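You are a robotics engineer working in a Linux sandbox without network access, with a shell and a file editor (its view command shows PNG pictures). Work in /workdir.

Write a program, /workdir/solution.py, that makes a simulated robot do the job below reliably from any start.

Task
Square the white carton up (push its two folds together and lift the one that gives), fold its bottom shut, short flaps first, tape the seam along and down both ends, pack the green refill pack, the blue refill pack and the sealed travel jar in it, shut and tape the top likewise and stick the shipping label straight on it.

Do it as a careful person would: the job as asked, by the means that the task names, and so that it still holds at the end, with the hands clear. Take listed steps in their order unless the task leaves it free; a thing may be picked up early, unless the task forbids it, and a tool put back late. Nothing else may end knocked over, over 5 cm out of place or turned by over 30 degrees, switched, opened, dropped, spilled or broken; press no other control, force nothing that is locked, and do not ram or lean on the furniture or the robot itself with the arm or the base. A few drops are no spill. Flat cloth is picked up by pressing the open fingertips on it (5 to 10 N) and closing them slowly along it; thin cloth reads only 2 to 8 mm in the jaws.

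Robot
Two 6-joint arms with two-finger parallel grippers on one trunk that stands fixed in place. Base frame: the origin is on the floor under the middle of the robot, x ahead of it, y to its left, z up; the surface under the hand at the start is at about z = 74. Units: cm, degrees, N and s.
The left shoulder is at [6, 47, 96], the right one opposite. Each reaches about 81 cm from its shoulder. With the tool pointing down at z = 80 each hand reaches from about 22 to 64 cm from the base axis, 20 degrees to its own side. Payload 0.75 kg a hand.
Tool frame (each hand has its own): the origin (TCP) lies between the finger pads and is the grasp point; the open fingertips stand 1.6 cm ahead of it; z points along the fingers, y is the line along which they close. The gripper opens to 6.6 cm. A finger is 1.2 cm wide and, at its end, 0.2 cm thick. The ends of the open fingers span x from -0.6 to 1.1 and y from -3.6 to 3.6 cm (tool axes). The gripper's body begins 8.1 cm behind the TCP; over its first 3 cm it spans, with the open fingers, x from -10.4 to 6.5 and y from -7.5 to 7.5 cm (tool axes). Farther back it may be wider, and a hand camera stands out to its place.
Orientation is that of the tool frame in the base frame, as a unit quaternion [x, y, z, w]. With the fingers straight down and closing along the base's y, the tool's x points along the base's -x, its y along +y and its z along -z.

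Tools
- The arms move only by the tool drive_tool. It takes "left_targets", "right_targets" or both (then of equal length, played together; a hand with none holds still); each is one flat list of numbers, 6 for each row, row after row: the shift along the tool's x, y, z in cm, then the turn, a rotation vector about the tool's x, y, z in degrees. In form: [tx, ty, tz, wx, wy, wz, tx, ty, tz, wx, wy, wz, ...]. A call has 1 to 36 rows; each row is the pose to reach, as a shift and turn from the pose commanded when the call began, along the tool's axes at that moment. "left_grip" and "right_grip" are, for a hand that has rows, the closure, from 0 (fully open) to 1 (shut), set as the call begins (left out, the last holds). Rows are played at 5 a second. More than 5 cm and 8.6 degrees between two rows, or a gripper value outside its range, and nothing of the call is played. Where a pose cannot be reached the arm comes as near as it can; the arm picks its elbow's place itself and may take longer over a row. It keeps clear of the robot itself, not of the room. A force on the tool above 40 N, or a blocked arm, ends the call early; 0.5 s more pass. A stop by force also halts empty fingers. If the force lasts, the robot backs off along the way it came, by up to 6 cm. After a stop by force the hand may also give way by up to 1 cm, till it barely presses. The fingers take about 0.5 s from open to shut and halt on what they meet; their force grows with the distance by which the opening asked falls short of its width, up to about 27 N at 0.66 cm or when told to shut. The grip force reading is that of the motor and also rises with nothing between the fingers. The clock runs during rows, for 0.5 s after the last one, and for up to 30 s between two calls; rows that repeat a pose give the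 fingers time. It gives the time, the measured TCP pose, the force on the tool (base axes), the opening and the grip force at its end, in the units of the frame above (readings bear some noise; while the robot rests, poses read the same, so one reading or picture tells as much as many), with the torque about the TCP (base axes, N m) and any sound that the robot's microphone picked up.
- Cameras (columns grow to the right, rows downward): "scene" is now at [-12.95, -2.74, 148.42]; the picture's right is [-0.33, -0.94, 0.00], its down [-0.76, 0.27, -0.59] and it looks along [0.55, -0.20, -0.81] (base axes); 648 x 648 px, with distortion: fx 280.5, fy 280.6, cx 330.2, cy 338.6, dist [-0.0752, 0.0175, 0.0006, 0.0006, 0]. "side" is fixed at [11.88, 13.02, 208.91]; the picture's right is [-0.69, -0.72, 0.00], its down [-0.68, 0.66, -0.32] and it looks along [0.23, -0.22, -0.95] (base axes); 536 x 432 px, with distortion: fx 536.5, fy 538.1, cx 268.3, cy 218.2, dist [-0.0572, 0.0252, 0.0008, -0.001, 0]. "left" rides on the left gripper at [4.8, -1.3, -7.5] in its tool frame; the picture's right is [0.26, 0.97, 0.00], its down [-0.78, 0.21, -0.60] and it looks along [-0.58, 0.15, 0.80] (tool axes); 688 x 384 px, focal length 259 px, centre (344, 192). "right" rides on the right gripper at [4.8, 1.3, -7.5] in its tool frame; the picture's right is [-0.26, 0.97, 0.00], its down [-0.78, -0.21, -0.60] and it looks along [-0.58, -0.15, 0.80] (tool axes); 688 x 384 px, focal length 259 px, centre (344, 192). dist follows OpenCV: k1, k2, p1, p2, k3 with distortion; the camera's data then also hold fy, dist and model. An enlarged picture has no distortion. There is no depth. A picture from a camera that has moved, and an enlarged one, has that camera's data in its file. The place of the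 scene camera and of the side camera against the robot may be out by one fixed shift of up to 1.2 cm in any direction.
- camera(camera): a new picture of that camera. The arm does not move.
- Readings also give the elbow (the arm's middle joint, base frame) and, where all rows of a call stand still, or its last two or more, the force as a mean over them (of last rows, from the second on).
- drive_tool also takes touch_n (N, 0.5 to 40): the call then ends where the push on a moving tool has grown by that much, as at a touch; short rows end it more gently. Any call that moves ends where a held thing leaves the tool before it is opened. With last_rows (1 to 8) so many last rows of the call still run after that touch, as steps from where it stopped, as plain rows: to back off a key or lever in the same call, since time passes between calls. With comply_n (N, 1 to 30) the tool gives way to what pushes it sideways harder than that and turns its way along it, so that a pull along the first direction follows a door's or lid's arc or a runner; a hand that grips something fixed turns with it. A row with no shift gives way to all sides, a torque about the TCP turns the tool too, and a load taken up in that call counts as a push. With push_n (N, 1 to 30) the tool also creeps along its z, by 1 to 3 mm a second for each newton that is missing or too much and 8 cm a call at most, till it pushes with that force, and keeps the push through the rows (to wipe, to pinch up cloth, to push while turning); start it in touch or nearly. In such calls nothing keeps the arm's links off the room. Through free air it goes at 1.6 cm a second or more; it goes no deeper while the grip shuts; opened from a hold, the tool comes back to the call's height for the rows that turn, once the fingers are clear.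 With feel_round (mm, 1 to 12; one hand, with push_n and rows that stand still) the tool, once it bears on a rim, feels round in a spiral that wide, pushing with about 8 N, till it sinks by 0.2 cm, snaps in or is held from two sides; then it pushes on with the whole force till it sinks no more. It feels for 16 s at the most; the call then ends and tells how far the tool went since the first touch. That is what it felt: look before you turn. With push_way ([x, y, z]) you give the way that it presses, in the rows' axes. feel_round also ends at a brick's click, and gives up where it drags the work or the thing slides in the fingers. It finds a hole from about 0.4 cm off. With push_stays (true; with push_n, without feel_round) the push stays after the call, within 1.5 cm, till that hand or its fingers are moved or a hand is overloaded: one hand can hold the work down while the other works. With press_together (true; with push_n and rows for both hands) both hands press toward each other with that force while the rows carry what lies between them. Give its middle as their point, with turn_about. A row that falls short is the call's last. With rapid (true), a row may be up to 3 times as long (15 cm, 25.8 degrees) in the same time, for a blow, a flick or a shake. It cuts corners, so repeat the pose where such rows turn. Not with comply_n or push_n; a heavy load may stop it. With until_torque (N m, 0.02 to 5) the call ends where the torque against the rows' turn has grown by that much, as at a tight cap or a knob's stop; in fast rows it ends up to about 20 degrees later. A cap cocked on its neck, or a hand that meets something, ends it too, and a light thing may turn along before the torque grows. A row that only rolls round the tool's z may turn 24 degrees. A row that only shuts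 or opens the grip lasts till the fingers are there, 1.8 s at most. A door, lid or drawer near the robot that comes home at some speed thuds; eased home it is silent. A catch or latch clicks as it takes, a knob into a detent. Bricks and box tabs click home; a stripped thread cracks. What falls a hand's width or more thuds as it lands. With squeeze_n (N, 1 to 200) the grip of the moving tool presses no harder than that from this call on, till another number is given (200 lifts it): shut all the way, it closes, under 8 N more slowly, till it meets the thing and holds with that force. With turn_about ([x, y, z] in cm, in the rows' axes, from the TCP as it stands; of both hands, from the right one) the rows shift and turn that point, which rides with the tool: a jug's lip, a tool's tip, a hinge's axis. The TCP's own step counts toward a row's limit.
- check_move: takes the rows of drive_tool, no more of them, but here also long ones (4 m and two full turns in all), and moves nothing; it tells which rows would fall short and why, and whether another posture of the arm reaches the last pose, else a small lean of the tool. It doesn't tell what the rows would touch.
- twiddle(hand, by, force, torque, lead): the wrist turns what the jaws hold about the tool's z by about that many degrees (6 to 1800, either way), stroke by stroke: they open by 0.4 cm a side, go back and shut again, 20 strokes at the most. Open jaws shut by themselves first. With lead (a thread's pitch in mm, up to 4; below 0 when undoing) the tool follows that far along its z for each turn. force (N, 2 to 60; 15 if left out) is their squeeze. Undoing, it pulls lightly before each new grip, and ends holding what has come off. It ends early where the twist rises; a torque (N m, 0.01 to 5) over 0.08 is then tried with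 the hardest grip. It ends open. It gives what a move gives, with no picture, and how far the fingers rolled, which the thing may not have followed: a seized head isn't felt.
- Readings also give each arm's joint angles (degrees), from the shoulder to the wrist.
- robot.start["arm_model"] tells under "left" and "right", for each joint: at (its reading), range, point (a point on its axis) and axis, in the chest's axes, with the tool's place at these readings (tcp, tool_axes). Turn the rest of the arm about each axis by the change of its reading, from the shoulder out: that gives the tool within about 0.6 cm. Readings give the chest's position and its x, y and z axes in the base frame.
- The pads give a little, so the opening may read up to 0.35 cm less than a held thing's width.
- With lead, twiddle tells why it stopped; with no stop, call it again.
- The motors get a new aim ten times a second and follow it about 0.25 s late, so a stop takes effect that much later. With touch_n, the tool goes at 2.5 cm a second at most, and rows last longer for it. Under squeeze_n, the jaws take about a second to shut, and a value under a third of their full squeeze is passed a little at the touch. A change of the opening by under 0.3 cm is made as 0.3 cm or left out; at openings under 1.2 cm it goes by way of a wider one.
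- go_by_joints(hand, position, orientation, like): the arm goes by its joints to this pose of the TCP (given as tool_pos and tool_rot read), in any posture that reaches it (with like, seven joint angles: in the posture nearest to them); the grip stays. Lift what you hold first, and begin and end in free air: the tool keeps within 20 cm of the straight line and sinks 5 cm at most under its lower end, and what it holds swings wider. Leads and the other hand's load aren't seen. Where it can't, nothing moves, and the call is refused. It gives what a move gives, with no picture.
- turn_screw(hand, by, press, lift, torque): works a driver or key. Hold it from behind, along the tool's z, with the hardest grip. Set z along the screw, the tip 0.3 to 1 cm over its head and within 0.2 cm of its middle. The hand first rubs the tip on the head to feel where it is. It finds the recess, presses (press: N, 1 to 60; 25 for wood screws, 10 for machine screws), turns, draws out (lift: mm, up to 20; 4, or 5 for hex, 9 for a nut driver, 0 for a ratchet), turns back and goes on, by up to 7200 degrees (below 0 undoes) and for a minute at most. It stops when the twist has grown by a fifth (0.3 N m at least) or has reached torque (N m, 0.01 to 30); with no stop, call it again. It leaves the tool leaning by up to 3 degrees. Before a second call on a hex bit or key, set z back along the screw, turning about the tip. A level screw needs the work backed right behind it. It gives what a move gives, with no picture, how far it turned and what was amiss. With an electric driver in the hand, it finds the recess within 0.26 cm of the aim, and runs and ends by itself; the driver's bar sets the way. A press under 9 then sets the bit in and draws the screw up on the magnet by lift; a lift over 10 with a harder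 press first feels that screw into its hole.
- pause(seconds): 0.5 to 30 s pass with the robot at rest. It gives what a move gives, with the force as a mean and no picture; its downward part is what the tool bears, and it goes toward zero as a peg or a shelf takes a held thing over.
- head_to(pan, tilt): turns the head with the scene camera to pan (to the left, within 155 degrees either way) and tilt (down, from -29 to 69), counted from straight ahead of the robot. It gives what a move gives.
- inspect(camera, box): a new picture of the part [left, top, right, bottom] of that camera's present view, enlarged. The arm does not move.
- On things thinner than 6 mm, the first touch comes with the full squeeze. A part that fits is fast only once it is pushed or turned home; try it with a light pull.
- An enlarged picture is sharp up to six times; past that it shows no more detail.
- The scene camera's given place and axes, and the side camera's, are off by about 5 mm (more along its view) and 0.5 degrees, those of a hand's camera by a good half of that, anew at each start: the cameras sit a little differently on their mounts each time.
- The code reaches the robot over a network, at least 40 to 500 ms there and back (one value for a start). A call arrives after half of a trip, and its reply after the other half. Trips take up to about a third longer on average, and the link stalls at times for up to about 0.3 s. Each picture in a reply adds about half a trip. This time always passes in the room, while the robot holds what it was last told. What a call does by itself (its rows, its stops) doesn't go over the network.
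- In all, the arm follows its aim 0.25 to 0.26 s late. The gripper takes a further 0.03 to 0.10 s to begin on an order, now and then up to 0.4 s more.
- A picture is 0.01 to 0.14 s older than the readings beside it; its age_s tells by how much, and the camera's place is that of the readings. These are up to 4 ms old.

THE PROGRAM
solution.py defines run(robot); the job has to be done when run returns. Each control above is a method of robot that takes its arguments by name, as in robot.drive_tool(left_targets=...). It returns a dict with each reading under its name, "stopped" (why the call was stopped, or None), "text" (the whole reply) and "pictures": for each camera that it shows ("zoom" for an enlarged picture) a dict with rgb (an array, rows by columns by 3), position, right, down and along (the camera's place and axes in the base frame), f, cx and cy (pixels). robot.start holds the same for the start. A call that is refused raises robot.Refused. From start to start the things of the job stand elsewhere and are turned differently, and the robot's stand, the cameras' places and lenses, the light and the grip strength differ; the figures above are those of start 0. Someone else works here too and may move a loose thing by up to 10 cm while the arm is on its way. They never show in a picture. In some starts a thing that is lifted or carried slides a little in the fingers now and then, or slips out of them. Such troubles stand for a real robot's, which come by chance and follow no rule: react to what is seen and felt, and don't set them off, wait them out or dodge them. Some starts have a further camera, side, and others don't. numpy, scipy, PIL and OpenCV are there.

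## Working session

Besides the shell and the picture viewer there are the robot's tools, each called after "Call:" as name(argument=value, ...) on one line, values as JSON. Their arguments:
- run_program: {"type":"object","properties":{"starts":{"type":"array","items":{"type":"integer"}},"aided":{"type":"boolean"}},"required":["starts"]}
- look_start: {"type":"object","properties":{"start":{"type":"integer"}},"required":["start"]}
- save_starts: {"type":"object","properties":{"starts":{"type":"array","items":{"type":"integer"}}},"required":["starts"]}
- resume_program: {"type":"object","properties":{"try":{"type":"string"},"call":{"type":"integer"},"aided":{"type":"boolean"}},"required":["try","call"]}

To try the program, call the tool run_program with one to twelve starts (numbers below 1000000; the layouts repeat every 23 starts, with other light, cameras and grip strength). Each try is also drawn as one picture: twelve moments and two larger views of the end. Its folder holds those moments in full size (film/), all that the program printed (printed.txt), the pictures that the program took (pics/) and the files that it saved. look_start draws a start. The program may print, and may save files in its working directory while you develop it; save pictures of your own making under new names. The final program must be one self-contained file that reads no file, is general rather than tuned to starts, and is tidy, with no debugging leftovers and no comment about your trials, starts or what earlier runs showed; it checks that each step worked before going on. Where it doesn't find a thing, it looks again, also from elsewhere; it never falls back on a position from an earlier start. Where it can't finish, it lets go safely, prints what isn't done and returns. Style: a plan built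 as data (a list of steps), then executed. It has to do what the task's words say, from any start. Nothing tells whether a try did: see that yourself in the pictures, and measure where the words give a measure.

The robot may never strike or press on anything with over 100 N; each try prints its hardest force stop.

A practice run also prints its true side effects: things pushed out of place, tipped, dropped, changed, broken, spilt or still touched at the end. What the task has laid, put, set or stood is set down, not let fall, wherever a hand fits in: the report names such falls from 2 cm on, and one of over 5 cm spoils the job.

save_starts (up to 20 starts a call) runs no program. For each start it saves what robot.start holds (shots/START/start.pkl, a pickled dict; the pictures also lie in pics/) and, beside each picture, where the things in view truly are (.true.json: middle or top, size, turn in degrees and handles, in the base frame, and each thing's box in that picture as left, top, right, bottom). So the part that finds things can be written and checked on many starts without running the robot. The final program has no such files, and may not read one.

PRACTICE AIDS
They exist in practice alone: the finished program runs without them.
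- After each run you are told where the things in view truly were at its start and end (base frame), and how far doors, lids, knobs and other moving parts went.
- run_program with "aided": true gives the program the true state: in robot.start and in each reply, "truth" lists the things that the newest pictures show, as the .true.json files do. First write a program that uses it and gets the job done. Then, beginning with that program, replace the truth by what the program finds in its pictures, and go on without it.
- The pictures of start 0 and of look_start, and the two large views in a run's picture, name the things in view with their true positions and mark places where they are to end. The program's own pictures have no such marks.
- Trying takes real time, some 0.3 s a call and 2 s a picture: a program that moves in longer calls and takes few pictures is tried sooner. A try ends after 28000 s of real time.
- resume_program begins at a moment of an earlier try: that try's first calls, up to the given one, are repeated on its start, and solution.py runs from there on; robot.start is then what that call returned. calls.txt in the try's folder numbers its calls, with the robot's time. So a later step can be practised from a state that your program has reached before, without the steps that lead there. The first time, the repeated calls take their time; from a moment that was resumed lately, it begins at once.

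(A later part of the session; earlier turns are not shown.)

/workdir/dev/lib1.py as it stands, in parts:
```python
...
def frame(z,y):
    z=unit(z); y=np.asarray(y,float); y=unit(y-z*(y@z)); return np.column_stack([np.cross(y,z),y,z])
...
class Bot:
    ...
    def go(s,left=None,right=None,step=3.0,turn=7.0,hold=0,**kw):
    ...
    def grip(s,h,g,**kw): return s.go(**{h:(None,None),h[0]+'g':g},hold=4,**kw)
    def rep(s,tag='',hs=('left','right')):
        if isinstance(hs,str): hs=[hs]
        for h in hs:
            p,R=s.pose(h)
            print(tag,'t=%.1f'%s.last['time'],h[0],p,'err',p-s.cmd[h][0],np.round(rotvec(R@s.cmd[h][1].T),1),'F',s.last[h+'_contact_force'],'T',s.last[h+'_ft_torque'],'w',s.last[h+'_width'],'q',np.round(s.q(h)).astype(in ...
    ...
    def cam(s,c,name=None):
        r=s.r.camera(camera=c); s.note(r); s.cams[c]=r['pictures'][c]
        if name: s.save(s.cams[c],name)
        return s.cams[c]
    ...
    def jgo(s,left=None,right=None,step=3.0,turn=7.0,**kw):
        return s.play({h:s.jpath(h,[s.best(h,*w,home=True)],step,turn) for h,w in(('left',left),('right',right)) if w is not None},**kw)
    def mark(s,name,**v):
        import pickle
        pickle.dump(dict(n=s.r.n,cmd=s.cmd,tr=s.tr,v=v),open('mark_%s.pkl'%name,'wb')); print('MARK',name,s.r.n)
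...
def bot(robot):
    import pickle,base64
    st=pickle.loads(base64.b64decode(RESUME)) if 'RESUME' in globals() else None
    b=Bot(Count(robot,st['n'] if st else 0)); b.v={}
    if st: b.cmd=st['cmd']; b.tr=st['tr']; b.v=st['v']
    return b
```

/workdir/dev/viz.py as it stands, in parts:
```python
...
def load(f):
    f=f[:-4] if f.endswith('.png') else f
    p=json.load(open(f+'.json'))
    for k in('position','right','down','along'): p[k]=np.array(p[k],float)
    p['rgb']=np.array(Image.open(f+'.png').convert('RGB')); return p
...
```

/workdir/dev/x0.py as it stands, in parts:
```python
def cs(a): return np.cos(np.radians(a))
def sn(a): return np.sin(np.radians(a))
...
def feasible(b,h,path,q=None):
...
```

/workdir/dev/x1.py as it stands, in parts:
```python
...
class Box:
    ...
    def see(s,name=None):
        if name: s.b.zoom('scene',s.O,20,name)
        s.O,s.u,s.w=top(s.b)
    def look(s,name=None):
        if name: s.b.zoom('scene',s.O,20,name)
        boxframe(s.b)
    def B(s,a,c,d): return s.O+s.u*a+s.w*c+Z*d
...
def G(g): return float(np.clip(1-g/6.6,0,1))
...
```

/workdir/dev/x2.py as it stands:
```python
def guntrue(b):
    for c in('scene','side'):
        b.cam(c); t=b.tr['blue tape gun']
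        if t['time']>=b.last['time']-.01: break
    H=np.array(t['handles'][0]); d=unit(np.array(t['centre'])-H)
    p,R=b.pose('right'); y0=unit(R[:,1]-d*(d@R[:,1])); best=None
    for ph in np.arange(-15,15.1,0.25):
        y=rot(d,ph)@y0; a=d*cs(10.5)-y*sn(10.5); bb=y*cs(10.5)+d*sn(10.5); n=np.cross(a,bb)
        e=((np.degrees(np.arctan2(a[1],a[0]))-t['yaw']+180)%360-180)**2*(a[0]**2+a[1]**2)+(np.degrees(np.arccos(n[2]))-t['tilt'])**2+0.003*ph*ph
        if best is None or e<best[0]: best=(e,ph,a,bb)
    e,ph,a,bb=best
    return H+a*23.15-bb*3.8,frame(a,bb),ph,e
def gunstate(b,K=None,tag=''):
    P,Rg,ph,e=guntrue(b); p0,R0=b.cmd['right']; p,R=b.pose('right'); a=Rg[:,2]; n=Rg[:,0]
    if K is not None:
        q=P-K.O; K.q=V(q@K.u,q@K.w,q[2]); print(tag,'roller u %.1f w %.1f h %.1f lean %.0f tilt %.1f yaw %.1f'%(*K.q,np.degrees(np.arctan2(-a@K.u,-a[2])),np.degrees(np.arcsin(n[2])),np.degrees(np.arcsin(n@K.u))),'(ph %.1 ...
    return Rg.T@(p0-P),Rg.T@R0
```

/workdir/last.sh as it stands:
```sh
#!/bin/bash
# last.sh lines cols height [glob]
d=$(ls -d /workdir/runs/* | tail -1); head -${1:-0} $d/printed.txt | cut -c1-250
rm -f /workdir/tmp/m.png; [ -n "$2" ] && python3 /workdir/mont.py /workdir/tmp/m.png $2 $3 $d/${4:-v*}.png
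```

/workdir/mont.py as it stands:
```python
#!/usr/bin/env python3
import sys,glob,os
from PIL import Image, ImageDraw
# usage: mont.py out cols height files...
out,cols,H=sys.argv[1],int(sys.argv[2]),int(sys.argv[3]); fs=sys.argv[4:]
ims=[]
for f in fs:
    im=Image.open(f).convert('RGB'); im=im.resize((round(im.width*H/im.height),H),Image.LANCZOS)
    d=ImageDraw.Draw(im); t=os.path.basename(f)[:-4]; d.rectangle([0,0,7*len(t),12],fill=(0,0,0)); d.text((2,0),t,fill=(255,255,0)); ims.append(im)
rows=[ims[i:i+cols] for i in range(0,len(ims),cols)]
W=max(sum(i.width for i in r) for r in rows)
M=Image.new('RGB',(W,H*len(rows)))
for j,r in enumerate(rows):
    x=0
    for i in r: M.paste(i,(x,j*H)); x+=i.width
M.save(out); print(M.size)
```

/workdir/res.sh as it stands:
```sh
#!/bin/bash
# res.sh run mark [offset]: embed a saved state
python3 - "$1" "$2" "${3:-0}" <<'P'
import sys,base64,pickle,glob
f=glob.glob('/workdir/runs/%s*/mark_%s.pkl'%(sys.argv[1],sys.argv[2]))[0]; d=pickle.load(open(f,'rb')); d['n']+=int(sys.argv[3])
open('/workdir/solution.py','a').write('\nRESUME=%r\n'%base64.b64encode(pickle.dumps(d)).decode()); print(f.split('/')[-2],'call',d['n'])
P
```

View /workdir/tmp/m.png

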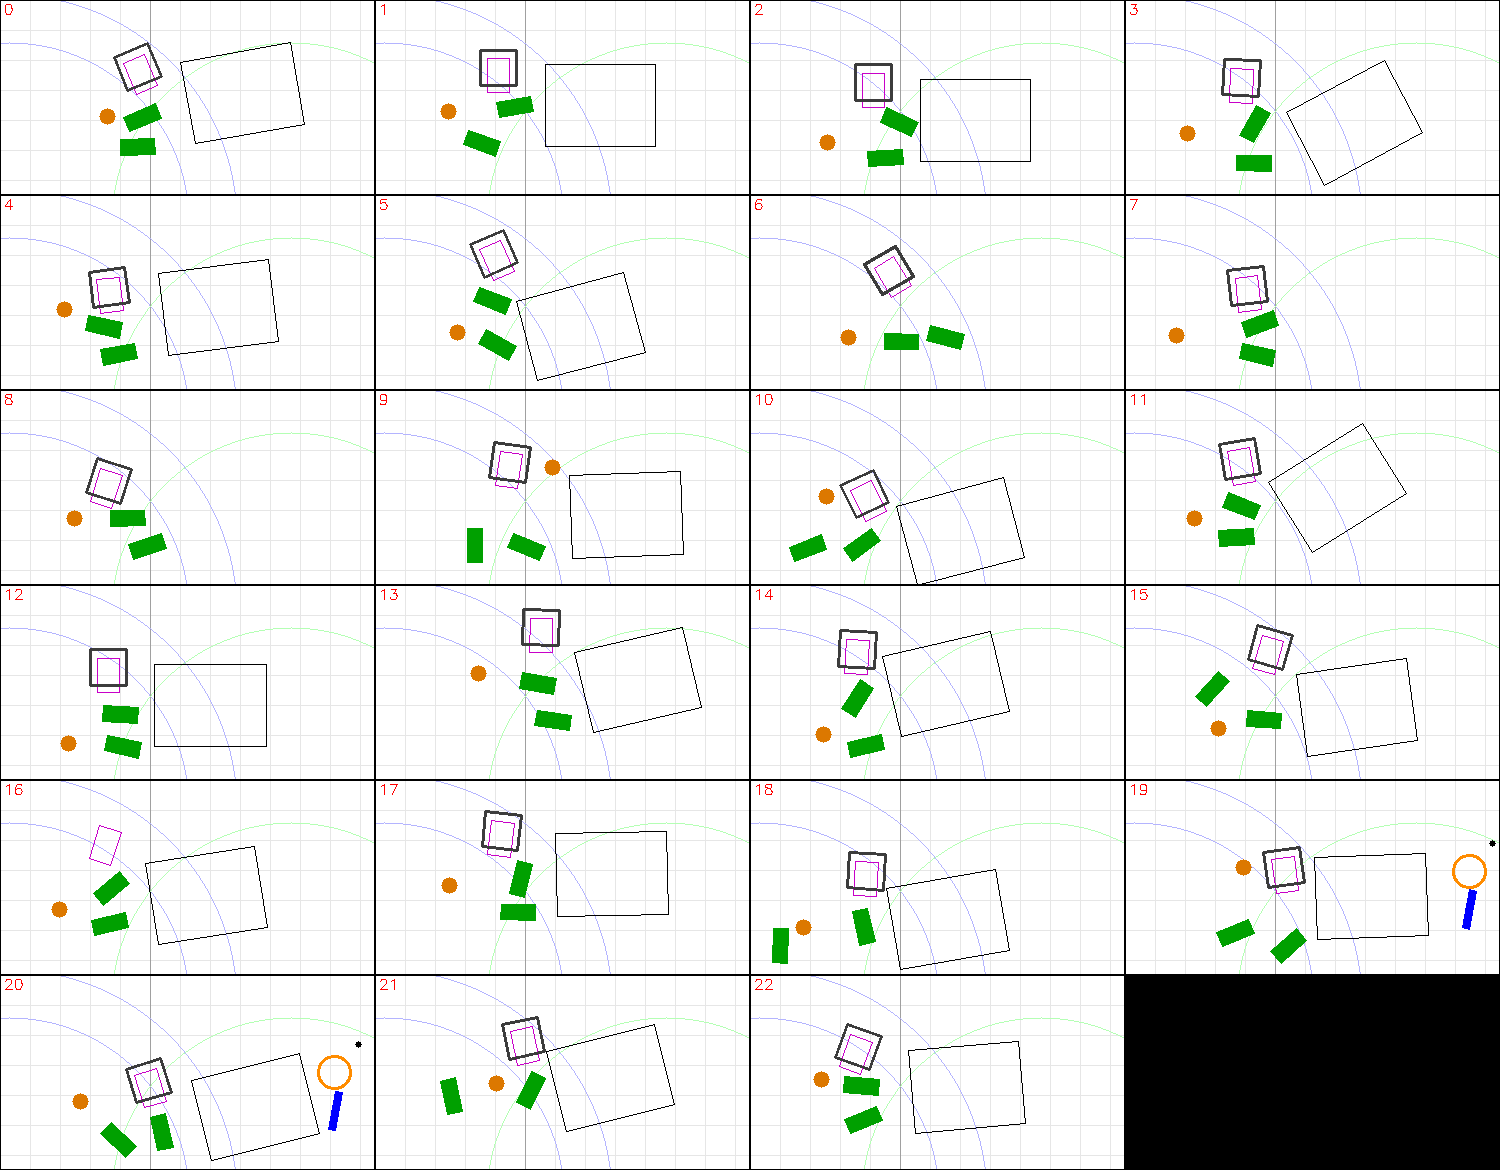

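View /workdir/tmp/m2.png

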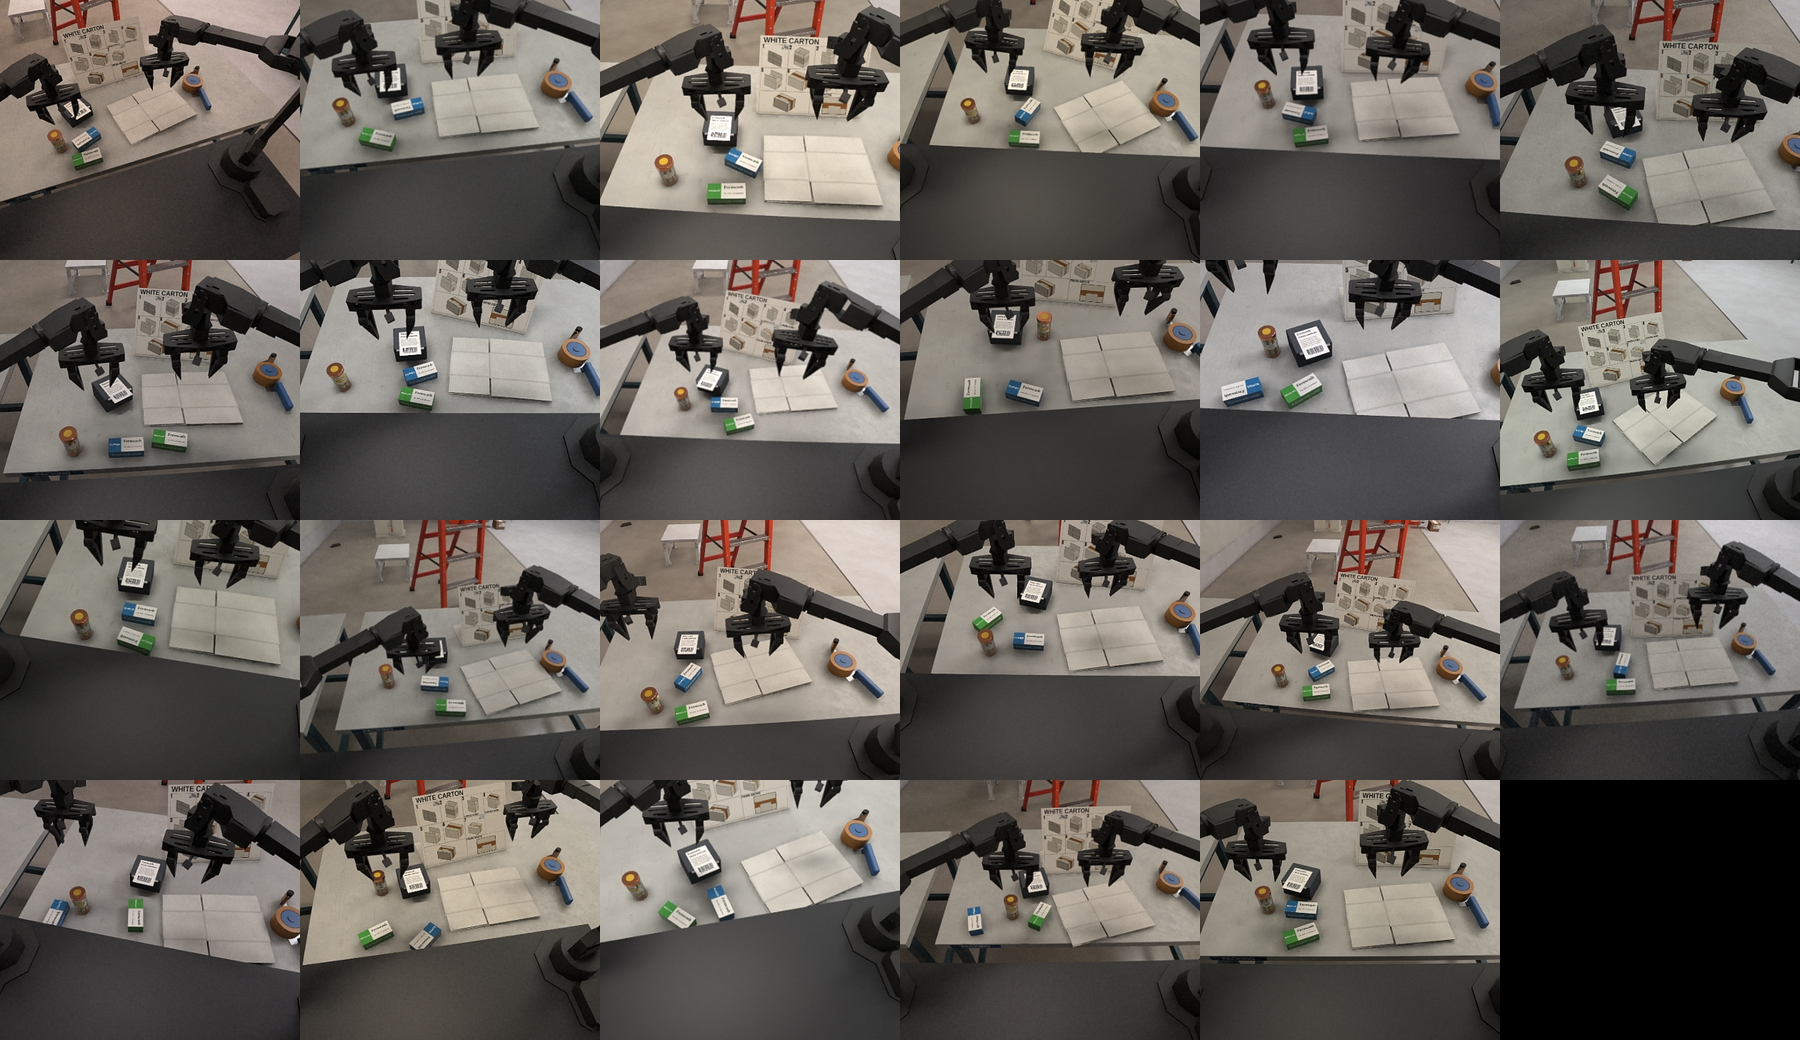

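```bash
cd /workdir; cat > dev/e49.py <<'E'
def SP(K,e,a,h,el,m,c=0,gap=0):
    """jaws in the upright plane along the carton; the inner fingertip at a, h"""
    z=-e*K.u*cs(el)-Z*sn(el); y=-e*K.u*sn(el)+Z*cs(el)
    return K.B(e*a,c,h)-y*gap/2-z*1.6,frame(z,y*m)
def pick(b,h,f):
    S=[(feasible(b,h,f(m)),m) for m in(1,-1)]; print(h,[(round(s),m,-f(m)[0][1][:,0]) for s,m in S]); return f(max(S)[1])
def run(robot):
    b=bot(robot); b.cam('scene')
    K=Box(b); arc=lambda al,r=5:(10.83-r*sn(al)+.4*cs(al),-0.45+r*cs(al)+.4*sn(al))
    S=lambda e:lambda m:[SP(K,e,14,10,50,m),SP(K,e,13,4.5,50,m)]+[SP(K,e,*arc(al),50,m) for al in(0,25,50,70,90,112)]
    L=pick(b,'left',S(-1)); R=pick(b,'right',S(1))
    b.jgo(left=L[0],right=R[0],lg=1,rg=1); b.go(left=L[1:],right=R[1:],step=1,hold=1); K.look('sweep'); b.rep('sweep')
    b.go(left=(L[-1][0]+Z*10-K.u*12,L[-1][1]),right=(R[-1][0]+Z*12,R[-1][1])); K.see('up'); b.mark('swept')
    for e in(1,-1):
        C=pick(b,'right',lambda m:[SP(K,e,6,h,90,m,gap=6.6) for h in(12,4,-3.5)]+[SP(K,e,9.5,-4,90,m,gap=2.2)])
        b.jgo(right=C[0],rg=0); b.go(right=C[1:3],step=1,hold=1); K.look('down'); b.rep('down','right')
        b.go(right=C[3],rg=G(2.2),step=1.2,hold=3); K.look('crease'); b.rep('crease','right')
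        b.go(right=C[2],rg=0,step=1.2); b.go(right=C[0],step=2); K.see('after')
    b.mark('creased')
E
./mk.sh dev/lib1.py dev/gun0.py dev/x0.py dev/x1.py dev/x2.py dev/e49.py; ./res.sh 052 shift
```

```text
052_start16 call 199
```

Call:
resume_program(try="052_start16", call=199, aided=true)

```text
start 16: the program ran to its end; ended at 270 s after 49 calls; force stops 0; side effects: none; picture: runs/073_start16/film.png
truly, at the start (base frame, cm): white carton middle [40.5, -11.3, 74.2], turned -81.0 degrees; refill pack middle [32.1, 13.5, 76.0], turned -77.0 degrees; white carton inside top [35.1, -12.2, 81.8], turned -81.0 degrees; refill pack middle [44.0, 13.0, 76.0], turned -51.0 degrees; sealed travel jar middle [36.9, 30.3, 79.1], turned 163.0 degrees; shipping label middle [58.4, 15.1, 81.5], turned -108.0 degrees; white carton left bottom flap middle [30.6, -9.3, 74.8], turned to 0.0 degrees (shut 90.0, open 0.0); white carton front bottom flap middle [30.7, -12.8, 74.2], turned to 0.0 degrees (shut 90.0, open 0.0); white carton left wall middle [40.0, -7.8, 74.8], turned to 2.0 degrees (shut 90.0, open 0.0); white carton back bottom flap middle [33.0, -27.6, 75.1], turned to 0.0 degrees (shut 90.0, open 0.0); white carton back wall middle [42.8, -26.1, 75.1], turned to 178.0 degrees (shut 90.0, open 0.0); white carton left top flap middle [49.3, -6.4, 74.8], turned to 0.0 degrees (shut 90.0, open 0.0); white carton front top flap middle [50.3, -9.8, 74.2], turned to 0.0 degrees (shut 90.0, open 0.0); white carton back top flap middle [52.6, -24.6, 75.1], turned to 0.0 degrees (shut 90.0, open 0.0)
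truly, at the end (base frame, cm): white carton middle [30.0, -29.4, 87.6], turned -40.0 degrees; refill pack middle [46.2, 30.3, 76.0], turned -90.0 degrees; white carton inside top [35.0, -23.5, 93.1], turned -40.0 degrees; refill pack middle [54.0, 30.2, 76.0], turned -90.0 degrees; sealed travel jar middle [38.9, 35.2, 79.1], turned 164.0 degrees; shipping label middle [58.4, 15.1, 81.5], turned -108.0 degrees; white carton left bottom flap middle [28.0, -18.0, 97.1], turned to -0.9 degrees (shut 90.0, open 0.0); white carton front bottom flap middle [30.0, -29.4, 97.5], turned to -1.0 degrees (shut 90.0, open 0.0); white carton back bottom flap middle [43.0, -21.2, 97.5], turned to -0.3 degrees (shut 90.0, open 0.0); white carton left wall middle [28.0, -18.0, 87.6], turned to 71.7 degrees (shut 90.0, open 0.0); white carton right bottom flap middle [45.0, -32.5, 97.1], turned to 0.9 degrees (shut 90.0, open 0.0); white carton back wall middle [43.0, -21.2, 87.6], turned to 108.3 degrees (shut 90.0, open 0.0); white carton left top flap middle [28.0, -18.0, 78.2], turned to -1.3 degrees (shut 90.0, open 0.0); white carton right wall middle [45.1, -32.5, 87.6], turned to 71.7 degrees (shut 90.0, open 0.0); white carton front top flap middle [30.1, -29.3, 77.8], turned to 1.6 degrees (shut 90.0, open 0.0); white carton back top flap middle [43.0, -21.3, 77.8], turned to 1.4 degrees (shut 90.0, open 0.0)
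truly, parts that move: white carton left bottom flap turns from 90 (shut) to 0 (open) degrees: 0 at the start, -7 to 10.8 on the way, -0.9 at the end; white carton front bottom flap turns from 90 (shut) to 0 (open) degrees: 0 at the start, -1 to 0.5 on the way, -1 at the end; white carton left wall turns from 90 (shut) to 0 (open) degrees: 2 at the start, 2 to 135 on the way, 71.7 at the end; white carton back bottom flap turns from 90 (shut) to 0 (open) degrees: 0 at the start, -3.2 to 3.1 on the way, -0.3 at the end; white carton back wall turns from 90 (shut) to 0 (open) degrees: 178 at the start, 45 to 178 on the way, 108.3 at the end; white carton left top flap turns from 90 (shut) to 0 (open) degrees: 0 at the start, -2.4 to 0 on the way, -1.3 at the end; white carton front top flap turns from 90 (shut) to 0 (open) degrees: 0 at the start, -0.5 to 2.7 on the way, 1.6 at the end; white carton back top flap turns from 90 (shut) to 0 (open) degrees: 0 at the start, -1.8 to 5.4 on the way, 1.4 at the end
btf': -2, 'bw': 152, 'fbf': 0, 'ftf': 0, 'lbf': 1, 'lw': 28, 'rbf': 1, 'rtf': 0, 'rw': 28}
sweep t=237.3 l [ 35.8  -10.97  94.69] err [ 0.56 -0.13  1.77] [-1.9 -0.5  0.5] F [4.5, -3.8, 17.8] T [0.12, 0.09, -0.17] w 0.0 q [  56   42   58   32   50 -142]
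sweep t=237.3 r [ 34.27 -25.06  92.79] err [ 0.01 -0.1  -0.13] [-0.3  0.2  0.1] F [1.6, 0.7, 4.4] T [-0.01, 0.22, 0.22] w 0.0 q [ 19  -2 129  51  49 -11]
    box [ 34.45 -17.65  89.4 ] u [ 0.64 -0.74  0.2 ] yaw -49 v [ 0.03 -0.24 -0.97] {'bbf': 0, 'btf': 0, 'bw': 125, 'fbf': 0, 'ftf': 1, 'lbf': 1, 'lw': 55, 'rbf': 1, 'rtf': 0, 'rw': 55}
MARK swept 214
right [(27, 1, array([ 0.76,  0.65, -0.  ])), (3, -1, array([-0.76, -0.65, -0.  ]))]
    box [ 35.1 -24.7  87.6] u [ 0.73 -0.68  0.  ] yaw -43 v [-0. -0. -1.] {'bbf': -2, 'btf': 0, 'bw': 114, 'fbf': 0, 'ftf': 1, 'lbf': 1, 'lw': 66, 'rbf': 1, 'rtf': 0, 'rw': 66}
down t=248.0 r [ 40.45 -24.69  93.37] err [-0.08 -0.01 -0.18] [-0.2  0.6 -0.1] F [2.0, 0.9, 5.0] T [-0.1, 0.27, -0.05] w 6.55 q [33 14 96  0 71 -8]
    box [ 35.1 -24.7  87.6] u [ 0.73 -0.68  0.  ] yaw -43 v [-0. -0. -1.] {'bbf': -1, 'btf': 0, 'bw': 114, 'fbf': 0, 'ftf': 1, 'lbf': 1, 'lw': 66, 'rbf': 1, 'rtf': 0, 'rw': 66}
crease t=250.6 r [ 41.09 -25.38  92.95] err [-0.29  0.29 -0.1 ] [-0.3  0.5  0.4] F [-1.3, 1.6, 5.4] T [-0.08, 0.1, 0.04] w 2.21 q [ 32  15  96   0  70 -10]
    box [ 34.95 -24.55  87.6 ] u [ 0.74 -0.67 -0.  ] yaw -42 v [-0. -0. -1.] {'bbf': 0, 'btf': 0, 'bw': 113, 'fbf': 0, 'lbf': 1, 'ltf': 0, 'lw': 67, 'rbf': 1, 'rtf': 0, 'rw': 67}
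right [(0, 1, array([-0.67, -0.74, -0.  ])), (34, -1, array([ 0.67,  0.74, -0.  ]))]
    box [ 34.1  -23.8   88.25] u [ 0.68 -0.72  0.08] yaw -47 v [ 0.06 -0.06 -1.  ] {'bbf': 0, 'btf': 5, 'bw': 108, 'fbf': -1, 'ftf': 0, 'lbf': 11, 'ltf': 0, 'lw': 72, 'rbf': 1, 'rw': 72}
down t=261.8 r [ 27.69 -17.16  93.45] err [-0.37  1.15  1.7 ] [ 2.3 -1.   0.3] F [-2.0, 4.7, 34.5] T [-0.12, 0.52, 0.13] w 6.58 q [ 54   5 108   1  64   5]
    box [ 35.2  -24.55  88.5 ] u [ 0.74 -0.67  0.11] yaw -42 v [ 0.08 -0.07 -0.99] {'bbf': 0, 'btf': 2, 'bw': 108, 'fbf': -1, 'ftf': 3, 'lbf': -7, 'ltf': -1, 'lw': 72, 'rbf': 1, 'rw': 72}
crease t=264.5 r [ 26.71 -16.03  93.31] err [-0.38  1.41  2.06] [ 3.4 -1.2 -0.1] F [-3.9, 2.9, 35.8] T [-0.69, 0.75, -0.11] w 2.49 q [ 56   5 109   1  63   8]
    box [ 36.5 -25.3  87.6] u [ 0.77 -0.64 -0.  ] yaw -40 v [-0. -0. -1.] {'bbf': 0, 'btf': 1, 'bw': 108, 'fbf': -1, 'ftf': 2, 'lbf': -1, 'ltf': -1, 'lw': 72, 'rbf': 1, 'rw': 72}
MARK creased 248
```

```bash
cd /workdir; ./last.sh 0 4 330
```

```text
(1320, 660)
```

View /workdir/tmp/m.png

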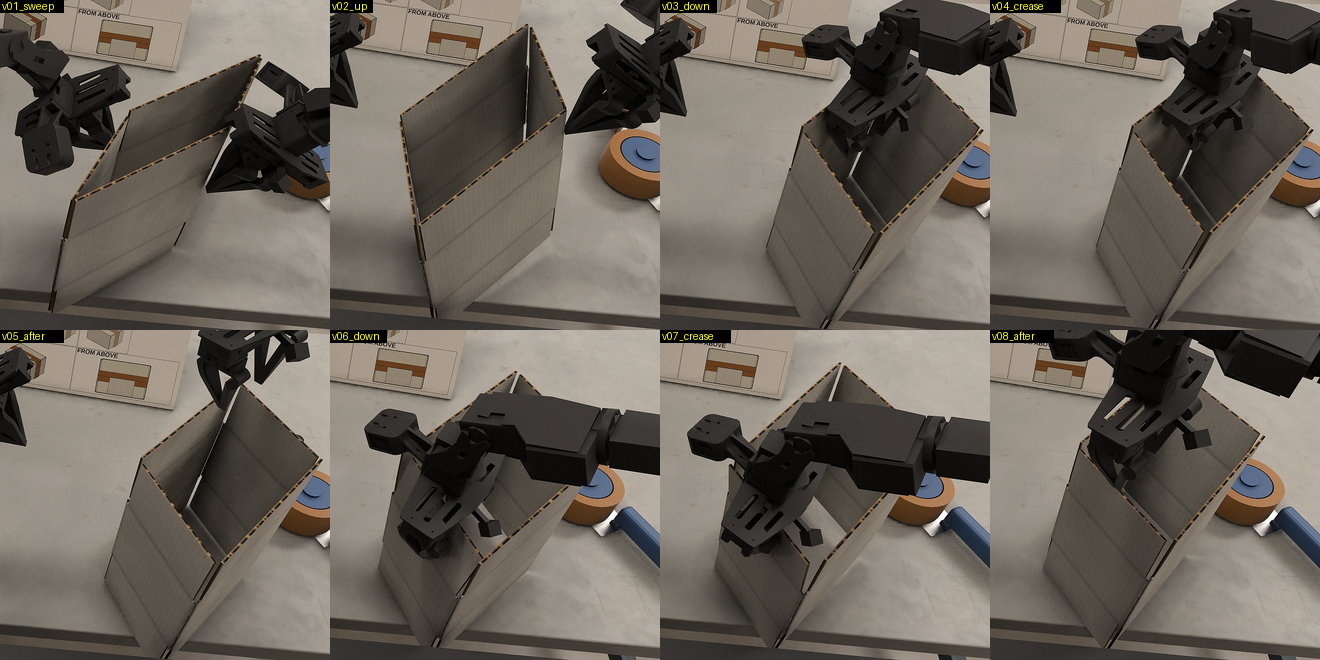

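```bash
cd /workdir; head -6 dev/e49.py > dev/x3.py; cat > dev/e50.py <<'E'
def run(robot):
    b=bot(robot); b.cam('scene')
    K=Box(b); arc=lambda al,r=5:(10.83-r*sn(al)+.4*cs(al),-0.45+r*cs(al)+.4*sn(al))
    for e in(1,-1):
        c=-2.5; m=-e
        P=lambda a,h,gap=6.6:SP(K,e,a,h,90,m,c,gap)
        A=[P(13,12),P(13,5)]+[P(*arc(al)) for al in(0,25,50,70,90)] if e>0 else [P(6,12),P(6,4)]
        C=A+[P(6,-2.7)]; D=P(10.83-.9,-2.7,1.3)
        print(e,'%.0f'%feasible(b,'right',C+[D]),'mount',-D[1][:,0])
        b.jgo(right=C[0],rg=0); b.go(right=C[1:],step=1,hold=1); K.look('down'); b.rep('down','right')
        b.go(right=D,rg=G(1.3),step=0.9,hold=3); K.look('crease'); b.rep('crease','right')
        b.go(right=C[-1],rg=0,step=0.9); b.go(right=P(6,12),step=2); K.see('after')
        if e>0:
            b.grip('left',G(4)); p,R=b.cmd['left']; b.go(left=(p-R[:,2]*16,R),step=1.5); K.see()
    b.mark('creased')
E
./mk.sh dev/lib1.py dev/gun0.py dev/x0.py dev/x1.py dev/x2.py dev/x3.py dev/e50.py; ./res.sh 053 clamp
```

```text
053_start16 call 232
```

Call:
resume_program(try="053_start16", call=232, aided=true)

```text
start 16: the program ran to its end; ended at 279 s after 26 calls; force stops 0; side effects: none; picture: runs/074_start16/film.png
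truly, at the start (base frame, cm): white carton middle [40.5, -11.3, 74.2], turned -81.0 degrees; refill pack middle [32.1, 13.5, 76.0], turned -77.0 degrees; white carton inside top [35.1, -12.2, 81.8], turned -81.0 degrees; refill pack middle [44.0, 13.0, 76.0], turned -51.0 degrees; sealed travel jar middle [36.9, 30.3, 79.1], turned 163.0 degrees; shipping label middle [58.4, 15.1, 81.5], turned -108.0 degrees; white carton left bottom flap middle [30.6, -9.3, 74.8], turned to 0.0 degrees (shut 90.0, open 0.0); white carton front bottom flap middle [30.7, -12.8, 74.2], turned to 0.0 degrees (shut 90.0, open 0.0); white carton left wall middle [40.0, -7.8, 74.8], turned to 2.0 degrees (shut 90.0, open 0.0); white carton back bottom flap middle [33.0, -27.6, 75.1], turned to 0.0 degrees (shut 90.0, open 0.0); white carton back wall middle [42.8, -26.1, 75.1], turned to 178.0 degrees (shut 90.0, open 0.0); white carton left top flap middle [49.3, -6.4, 74.8], turned to 0.0 degrees (shut 90.0, open 0.0); white carton front top flap middle [50.3, -9.8, 74.2], turned to 0.0 degrees (shut 90.0, open 0.0); white carton back top flap middle [52.6, -24.6, 75.1], turned to 0.0 degrees (shut 90.0, open 0.0)
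truly, at the end (base frame, cm): white carton middle [26.9, -7.2, 87.6], turned -102.0 degrees; refill pack middle [46.2, 30.3, 76.0], turned -90.0 degrees; white carton inside top [34.4, -8.8, 93.1], turned -102.0 degrees; refill pack middle [54.0, 30.2, 76.0], turned -90.0 degrees; sealed travel jar middle [38.9, 35.2, 79.1], turned 164.0 degrees; shipping label middle [58.4, 15.1, 81.5], turned -108.0 degrees; white carton front bottom flap middle [26.8, -7.2, 97.5], turned to -1.2 degrees (shut 90.0, open 0.0); white carton left bottom flap middle [36.0, -1.3, 94.8], turned to 66.8 degrees (shut 90.0, open 0.0); white carton right bottom flap middle [32.9, -16.0, 93.4], turned to 88.6 degrees (shut 90.0, open 0.0); white carton left wall middle [36.7, 2.2, 87.6], turned to 89.7 degrees (shut 90.0, open 0.0); white carton right wall middle [32.1, -19.7, 87.6], turned to 89.7 degrees (shut 90.0, open 0.0); white carton back bottom flap middle [42.0, -10.4, 97.5], turned to -0.4 degrees (shut 90.0, open 0.0); white carton back wall middle [41.9, -10.4, 87.6], turned to 90.3 degrees (shut 90.0, open 0.0); white carton left top flap middle [36.8, 2.2, 78.2], turned to -0.0 degrees (shut 90.0, open 0.0); white carton front top flap middle [26.9, -7.2, 77.8], turned to 0.0 degrees (shut 90.0, open 0.0); white carton right top flap middle [32.1, -19.7, 78.2], turned to -0.0 degrees (shut 90.0, open 0.0)
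truly, parts that move: white carton left bottom flap turns from 90 (shut) to 0 (open) degrees: 0 at the start, 0 to 112.5 on the way, 66.8 at the end; white carton front bottom flap turns from 90 (shut) to 0 (open) degrees: 0 at the start, -1.2 to 0.5 on the way, -1.2 at the end; white carton left wall turns from 90 (shut) to 0 (open) degrees: 2 at the start, 2 to 135 on the way, 89.7 at the end; white carton back bottom flap turns from 90 (shut) to 0 (open) degrees: 0 at the start, -3.2 to 3.1 on the way, -0.4 at the end; white carton back wall turns from 90 (shut) to 0 (open) degrees: 178 at the start, 45 to 178 on the way, 90.3 at the end; white carton left top flap turns from 90 (shut) to 0 (open) degrees: 0 at the start, 0 to 0 on the way, -0 at the end; white carton front top flap turns from 90 (shut) to 0 (open) degrees: 0 at the start, -0.2 to 1.8 on the way, 0 at the end; white carton back top flap turns from 90 (shut) to 0 (open) degrees: 0 at the start, 0 to 0.6 on the way, 0.6 at the end
    box [ 33.   -16.15  87.65] u [-0.11 -0.99 -0.  ] yaw -96 v [ 0.01 -0.   -1.  ] {'bbf': 0, 'btf': 0, 'bw': 91, 'fbf': 0, 'ftf': 0, 'lbf': 112, 'ltf': 0, 'lw': 89, 'rbf': 0, 'rw': 89}
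1 34 mount [-0.99  0.11 -0.  ]
    box [ 33.45 -15.45  87.6 ] u [-0.08 -1.    0.  ] yaw -95 v [-0. -0. -1.] {'bbf': 0, 'bw': 88, 'fbf': -1, 'ftf': 0, 'lbf': 112, 'ltf': 0, 'lw': 92, 'rbf': 120, 'rtf': 0, 'rw': 92}
down t=264.4 r [ 29.72 -25.19  92.77] err [ 0.23 -0.07  0.17] [ 0.1 -0.3 -0.4] F [2.6, 2.4, 6.8] T [-0.14, 0.05, 0.02] w 6.61 q [  43   -1  118    0   63 -130]
    box [ 33.05 -15.65  87.65] u [-0.1 -1.   0. ] yaw -96 v [-0. -0. -1.] {'bbf': 0, 'bw': 88, 'fbf': -1, 'ftf': 2, 'lbf': 112, 'ltf': 0, 'lw': 92, 'rbf': 160, 'rtf': 0, 'rw': 92}
crease t=267.0 r [ 29.36 -26.06  92.36] err [ 0.01  0.33 -0.24] [-0.1  0.2 -0.2] F [7.0, 9.3, 3.2] T [-0.2, 0.04, 0.0] w 1.4 q [  42   -2  120    0   63 -132]
    box [ 33.1 -15.7  87.7] u [-0.1 -1.  -0. ] yaw -96 v [ 0.01 -0.   -1.  ] {'bbf': 0, 'btf': 0, 'bw': 88, 'fbf': -1, 'ftf': 1, 'lbf': 112, 'ltf': 0, 'lw': 92, 'rbf': 89, 'rw': 92}
    box [34.4 -8.8 87.6] u [-0.21 -0.98  0.  ] yaw -102 v [-0. -0. -1.] {'bbf': 0, 'bw': 90, 'fbf': -1, 'ftf': 0, 'lbf': 67, 'ltf': 0, 'lw': 90, 'rbf': 89, 'rtf': 0, 'rw': 90}
-1 -99 mount [-0.98  0.21 -0.  ]
!! no posture right [ 33.9    0.82 107.25] []
```

```bash
cd /workdir; ./last.sh 0 6 280
```

```text
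(840, 280)
```

View /workdir/tmp/m.png

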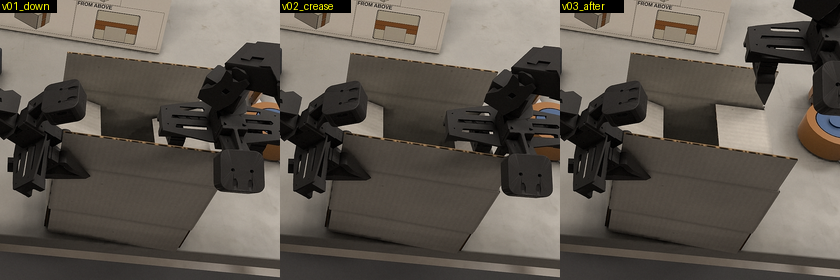

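```bash
cd /workdir; python3 - <<'E'
import pickle,glob,numpy as np
np.set_printoptions(precision=2,suppress=True)
for f in ['runs/052_start16/mark_shift.pkl','runs/057_start16/mark_held.pkl']:
    d=pickle.load(open(f,'rb')); T=d['tr']; t0=max(t['time'] for t in T.values())
    F=np.array(T['white carton']['centre']); a=np.radians(T['white carton']['yaw']); u=np.array([np.cos(a),np.sin(a),0]); w=np.cross([0,0,1],u); M=np.array([u,w,[0,0,1]])
    print(f,T['white carton'],T['inside'])
    for n,t in sorted(T.items()):
        if 'pivot' in t and t['time']>t0-2: print('%20s'%n,'c',M@(t['centre']-F),'piv',M@(t['pivot']-F),'ax',M@t['axis'],t['now'],'hd',M@(t['handles'][0]-F) if 'handles' in t else '')
import json
print(open('shots/2/pics/000_scene.true.json').read()[:3500].replace('\n','').replace('  ',''))
E
python3 - <<'E'
import json
for s in range(23):
    d=json.load(open(f'/workdir/shots/{s}/pics/000_scene.json')); print(s,[round(x) for x in d['position']],round(d['f']),end=' | ')
print(d)
E
```

```text
runs/052_start16/mark_shift.pkl {'name': 'white carton', 'centre': [27.4, -15.8, 87.6], 'size': [22.0, 12.1, 0.4], 'yaw': -94.0, 'tilt': 90, 'foot_top_z': [81.6, 93.7], 'time': 224.8} {'name': 'white carton inside', 'top': [35.0, -16.3, 93.1], 'size': [20.8, 13.8], 'yaw': -94.0, 'time': 224.8}
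    back bottom flap c [ 3.16 14.96  9.9 ] piv [ 3.16 14.96  6.1 ] ax [ 1. -0.  0.] 0.4 hd [ 6.78 14.91 12.9 ]
       back top flap c [ 3.16 14.96 -9.8 ] piv [ 3.16 14.96 -6.  ] ax [-1.  0.  0.] 0.2 hd [  3.16  14.96 -12.8 ]
           back wall c [ 3.16 14.96  0.  ] piv [14.2  14.83  0.  ] ax [0. 0. 1.] 102.3 hd 
   front bottom flap c [0.  0.  9.9] piv [0.  0.  6.1] ax [-1.  0.  0.] 0.5 hd [-3.61  0.05 12.9 ]
    left bottom flap c [-9.55  7.55  9.5 ] piv [-9.55  7.55  5.7 ] ax [0.21 0.98 0.  ] 0.0 hd [-9.11  9.89 12.5 ]
       left top flap c [-9.55  7.55 -9.4 ] piv [-9.55  7.55 -5.6 ] ax [-0.21 -0.98  0.  ] 0.0 hd [ -9.55   7.55 -12.4 ]
           left wall c [-9.55  7.55  0.  ] piv [-7.85 14.79  0.  ] ax [0. 0. 1.] 77.7 hd 
   right bottom flap c [12.81  7.41  9.5 ] piv [12.81  7.41  5.7 ] ax [-0.21 -0.98  0.  ] -0.0 hd [12.28  5.07 12.5 ]
      right top flap c [12.81  7.41 -9.4 ] piv [12.81  7.41 -5.6 ] ax [0.21 0.98 0.  ] -0.1 hd [ 12.81   7.41 -12.4 ]
          right wall c [12.81  7.41  0.  ] piv [11.02  0.17  0.  ] ax [0. 0. 1.] 77.7 hd 
runs/057_start16/mark_held.pkl {'name': 'white carton', 'centre': [24.6, -11.9, 87.6], 'size': [22.0, 12.1, 0.4], 'yaw': -115.0, 'tilt': 90, 'foot_top_z': [81.6, 93.7], 'time': 322.6} {'name': 'white carton inside', 'top': [31.5, -15.2, 93.1], 'size': [20.8, 13.8], 'yaw': -115.0, 'time': 322.6}
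    back bottom flap c [-0.4  11.51  6.1 ] piv [-0.43 15.36  6.1 ] ax [ 1.   -0.01  0.  ] 89.7 hd [3.1  8.51 6.1 ]
           back wall c [-0.43 15.36  0.  ] piv [10.61 15.1   0.  ] ax [0. 0. 1.] 88.1 hd 
   front bottom flap c [0.01 3.76 6.3 ] piv [0.  0.  6.1] ax [-1.    0.01  0.  ] 86.5 hd [-3.48  6.76  6.5 ]
      front top flap c [ 0.   0.  -9.8] piv [ 0.  0. -6.] ax [ 1.   -0.01  0.  ] -0.4 hd [  0.04  -0.09 -12.8 ]
    left bottom flap c [-7.62  7.81  5.7 ] piv [-11.42   7.69   5.7 ] ax [-0.03  1.    0.  ] 89.7 hd [-4.68 10.28  5.8 ]
       left top flap c [-11.42   7.69  -9.4 ] piv [-11.42   7.69  -5.6 ] ax [ 0.03 -1.    0.  ] 0.0 hd [-11.42   7.69 -12.4 ]
           left wall c [-11.42   7.69   0.  ] piv [-11.4   15.21   0.  ] ax [0. 0. 1.] 91.9 hd 
   right bottom flap c [7.14 7.41 5.7 ] piv [10.94  7.53  5.7 ] ax [ 0.03 -1.    0.  ] 89.7 hd [4.3  4.98 5.8 ]
      right top flap c [10.94  7.53 -9.4 ] piv [10.94  7.53 -5.6 ] ax [-0.03  1.    0.  ] -0.0 hd [ 10.94   7.53 -12.4 ]
          right wall c [10.94  7.53  0.  ] piv [11.01  0.06  0.  ] ax [0. 0. 1.] 91.9 hd 
{"time_s": 0.0, "things": [{"name": "white carton", "centre": [40.0, -17.5, 74.2], "size": [22.0, 12.1, 0.4], "yaw": -90.0, "tilt": 0, "foot_top_z": [74.0, 74.3]}, {"name": "refill pack", "centre": [27.5, 5.0, 76.0], "size": [11.5, 5.2, 4.0], "yaw": -86.0, "tilt": 0, "foot_top_z": [74.0, 78.0], "box": [290, 406, 344, 437]}, {"name": "white carton inside", "top": [34.5, -17.5, 81.8], "size": [20.8, 13.8], "yaw": -90.0}, {"name": "refill pack", "centre": [39.4, 0.4, 76.0], "size": [11.5, 5.2, 4.0], "yaw": -115.0, "tilt": 0, "foot_top_z": [74.0, 78.0], "box": [314, 357, 367, 400]}, {"name": "sealed travel jar", "centre": [32.7, 24.2, 79.1], "size": [5.6, 5.6, 10.2], "yaw": 90.0, "tilt": 0, "foot_top_z":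 [74.0, 84.2], "box": [216, 366, 249, 411]}, {"name": "shipping label", "centre": [50.0, 9.0, 81.5], "size": [7.6, 11.4, 0.0], "yaw": -90.0, "tilt": 0, "foot_top_z": [81.4, 81.6], "box": [290, 312, 325, 347]}, {"name": "label feeder", "centre": [52.6, 9.0, 77.7], "size": [12.0, 11.8, 7.5], "yaw": -90.0, "tilt": 0, "foot_top_z": [74.0, 81.5], "box": [283, 305, 334, 356]}, {"name": "white carton left bottom flap", "centre": [30.5, -14.0, 74.8], "handles": [[27.5, -16.4, 74.9]], "moves": "turns", "axis": [0.0, -1.0, 0.03], "pivot": [34.3, -14.0, 74.8], "now": 0.0, "shut_open": [90.0, 0.0], "box": [370, 400, 437, 433]}, {"name": "white carton front bottom flap", "centre": [30.1, -17.5, 74.2], "handles": [[27.1, -13.9, 74.2]], "moves": "turns", "axis": [0.0, 1.0, 0.0], "pivot": [33.9, -17.5, 74.2], "now": 0.0, "shut_open": [90.0, 0.0], "box": [370, 405, 468, 439]}, {"name": "white carton left wall", "centre": [40.0, -14.0, 74.8], "moves": "turns", "axis": [-1.0, 0.0, 0.0], "pivot": [40.0, -21.5, 74.9], "now": 2.0, "shut_open": [90.0, 0.0], "box": [368, 362, 434, 403]}, {"name": "white carton back bottom flap", "centre": [30.1, -32.5, 75.1], "handles": [[27.1, -36.1, 75.1]], "moves": "turns", "axis": [0.0, -1.0, 0.0], "pivot": [33.9, -32.5, 75.1], "now": 0.0, "shut_open": [90.0, 0.0], "box": [435, 403, 537, 440]}, {"name": "white carton back wall", "centre": [40.0, -32.5, 75.1], "moves": "turns", "axis": [-1.0, 0.0, 0.0], "pivot": [40.0, -43.5, 74.9], "now": 178.0, "shut_open": [90.0, 0.0], "box": [427, 362, 529, 409]}, {"name": "white carton left top flap", "centre": [49.5, -14.0, 74.8], "handles": [[52.5, -14.0, 74.8]], "moves": "turns", "axis": [0.0, 1.0, -0.03], "pivot": [45.7, -14.0, 74.8], "now": 0.0, "shut_open": [90.0, 0.0], "box": [369, 340, 427, 363]}, {"name": "white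 carton front top flap", "centre": [49.9, -17.5, 74.2], "handles": [[52.9, -17.5, 74.2]], "moves": "turns", "axis": [0.0, -1.0, 0.0], "pivot": [46.1, -17.5, 74.2], "now": 0.0, "shut_open": [90.0, 0.0], "box": [369, 340, 428, 363]}, {"name": "white carton back top flap", "centre": [49.9, -32.5, 75.1], "handles": [[52.9, -32.5, 75.1]], "moves": "turns", "axis": [0.0, 1.0, 0.0], "pivot": [46.1, -32.5, 75.1], "now": 0.0, "shut_open": [90.0, 0.0], "box": [426, 340, 513, 366]}]}
0 [-13, -3, 148] 280 | 1 [-13, -1, 148] 350 | 2 [-12, 0, 149] 365 | 3 [-13, 0, 148] 301 | 4 [-13, 0, 148] 334 | 5 [-12, 1, 149] 370 | 6 [-12, -1, 149] 346 | 7 [-13, 0, 148] 337 | 8 [-12, 0, 149] 286 | 9 [-13, -1, 148] 344 | 10 [-13, 0, 148] 380 | 11 [-12, -1, 150] 314 | 12 [-14, 1, 147] 350 | 13 [-11, -1, 150] 308 | 14 [-12, -1, 149] 313 | 15 [-13, 0, 148] 317 | 16 [-12, 1, 149] 278 | 17 [-12, -1, 149] 298 | 18 [-13, 2, 148] 334 | 19 [-13, -1, 148] 318 | 20 [-14, -1, 147] 347 | 21 [-12, 0, 149] 306 | 22 [-12, 0, 149] 345 | {'position': [-12.4, -0.07, 148.52], 'right': [-0.0083, -1.0, 0.0], 'down': [-0.8028, 0.0067, -0.5963], 'along': [0.5962, -0.005, -0.8028], 'f': 345.4, 'cx': 330.2, 'cy': 338.6, 'fy': 345.5, 'dist': [-0.0752, 0.0175, 0.0006, 0.0006, 0], 'model': 'radial', 'age_s': 0.033}
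```

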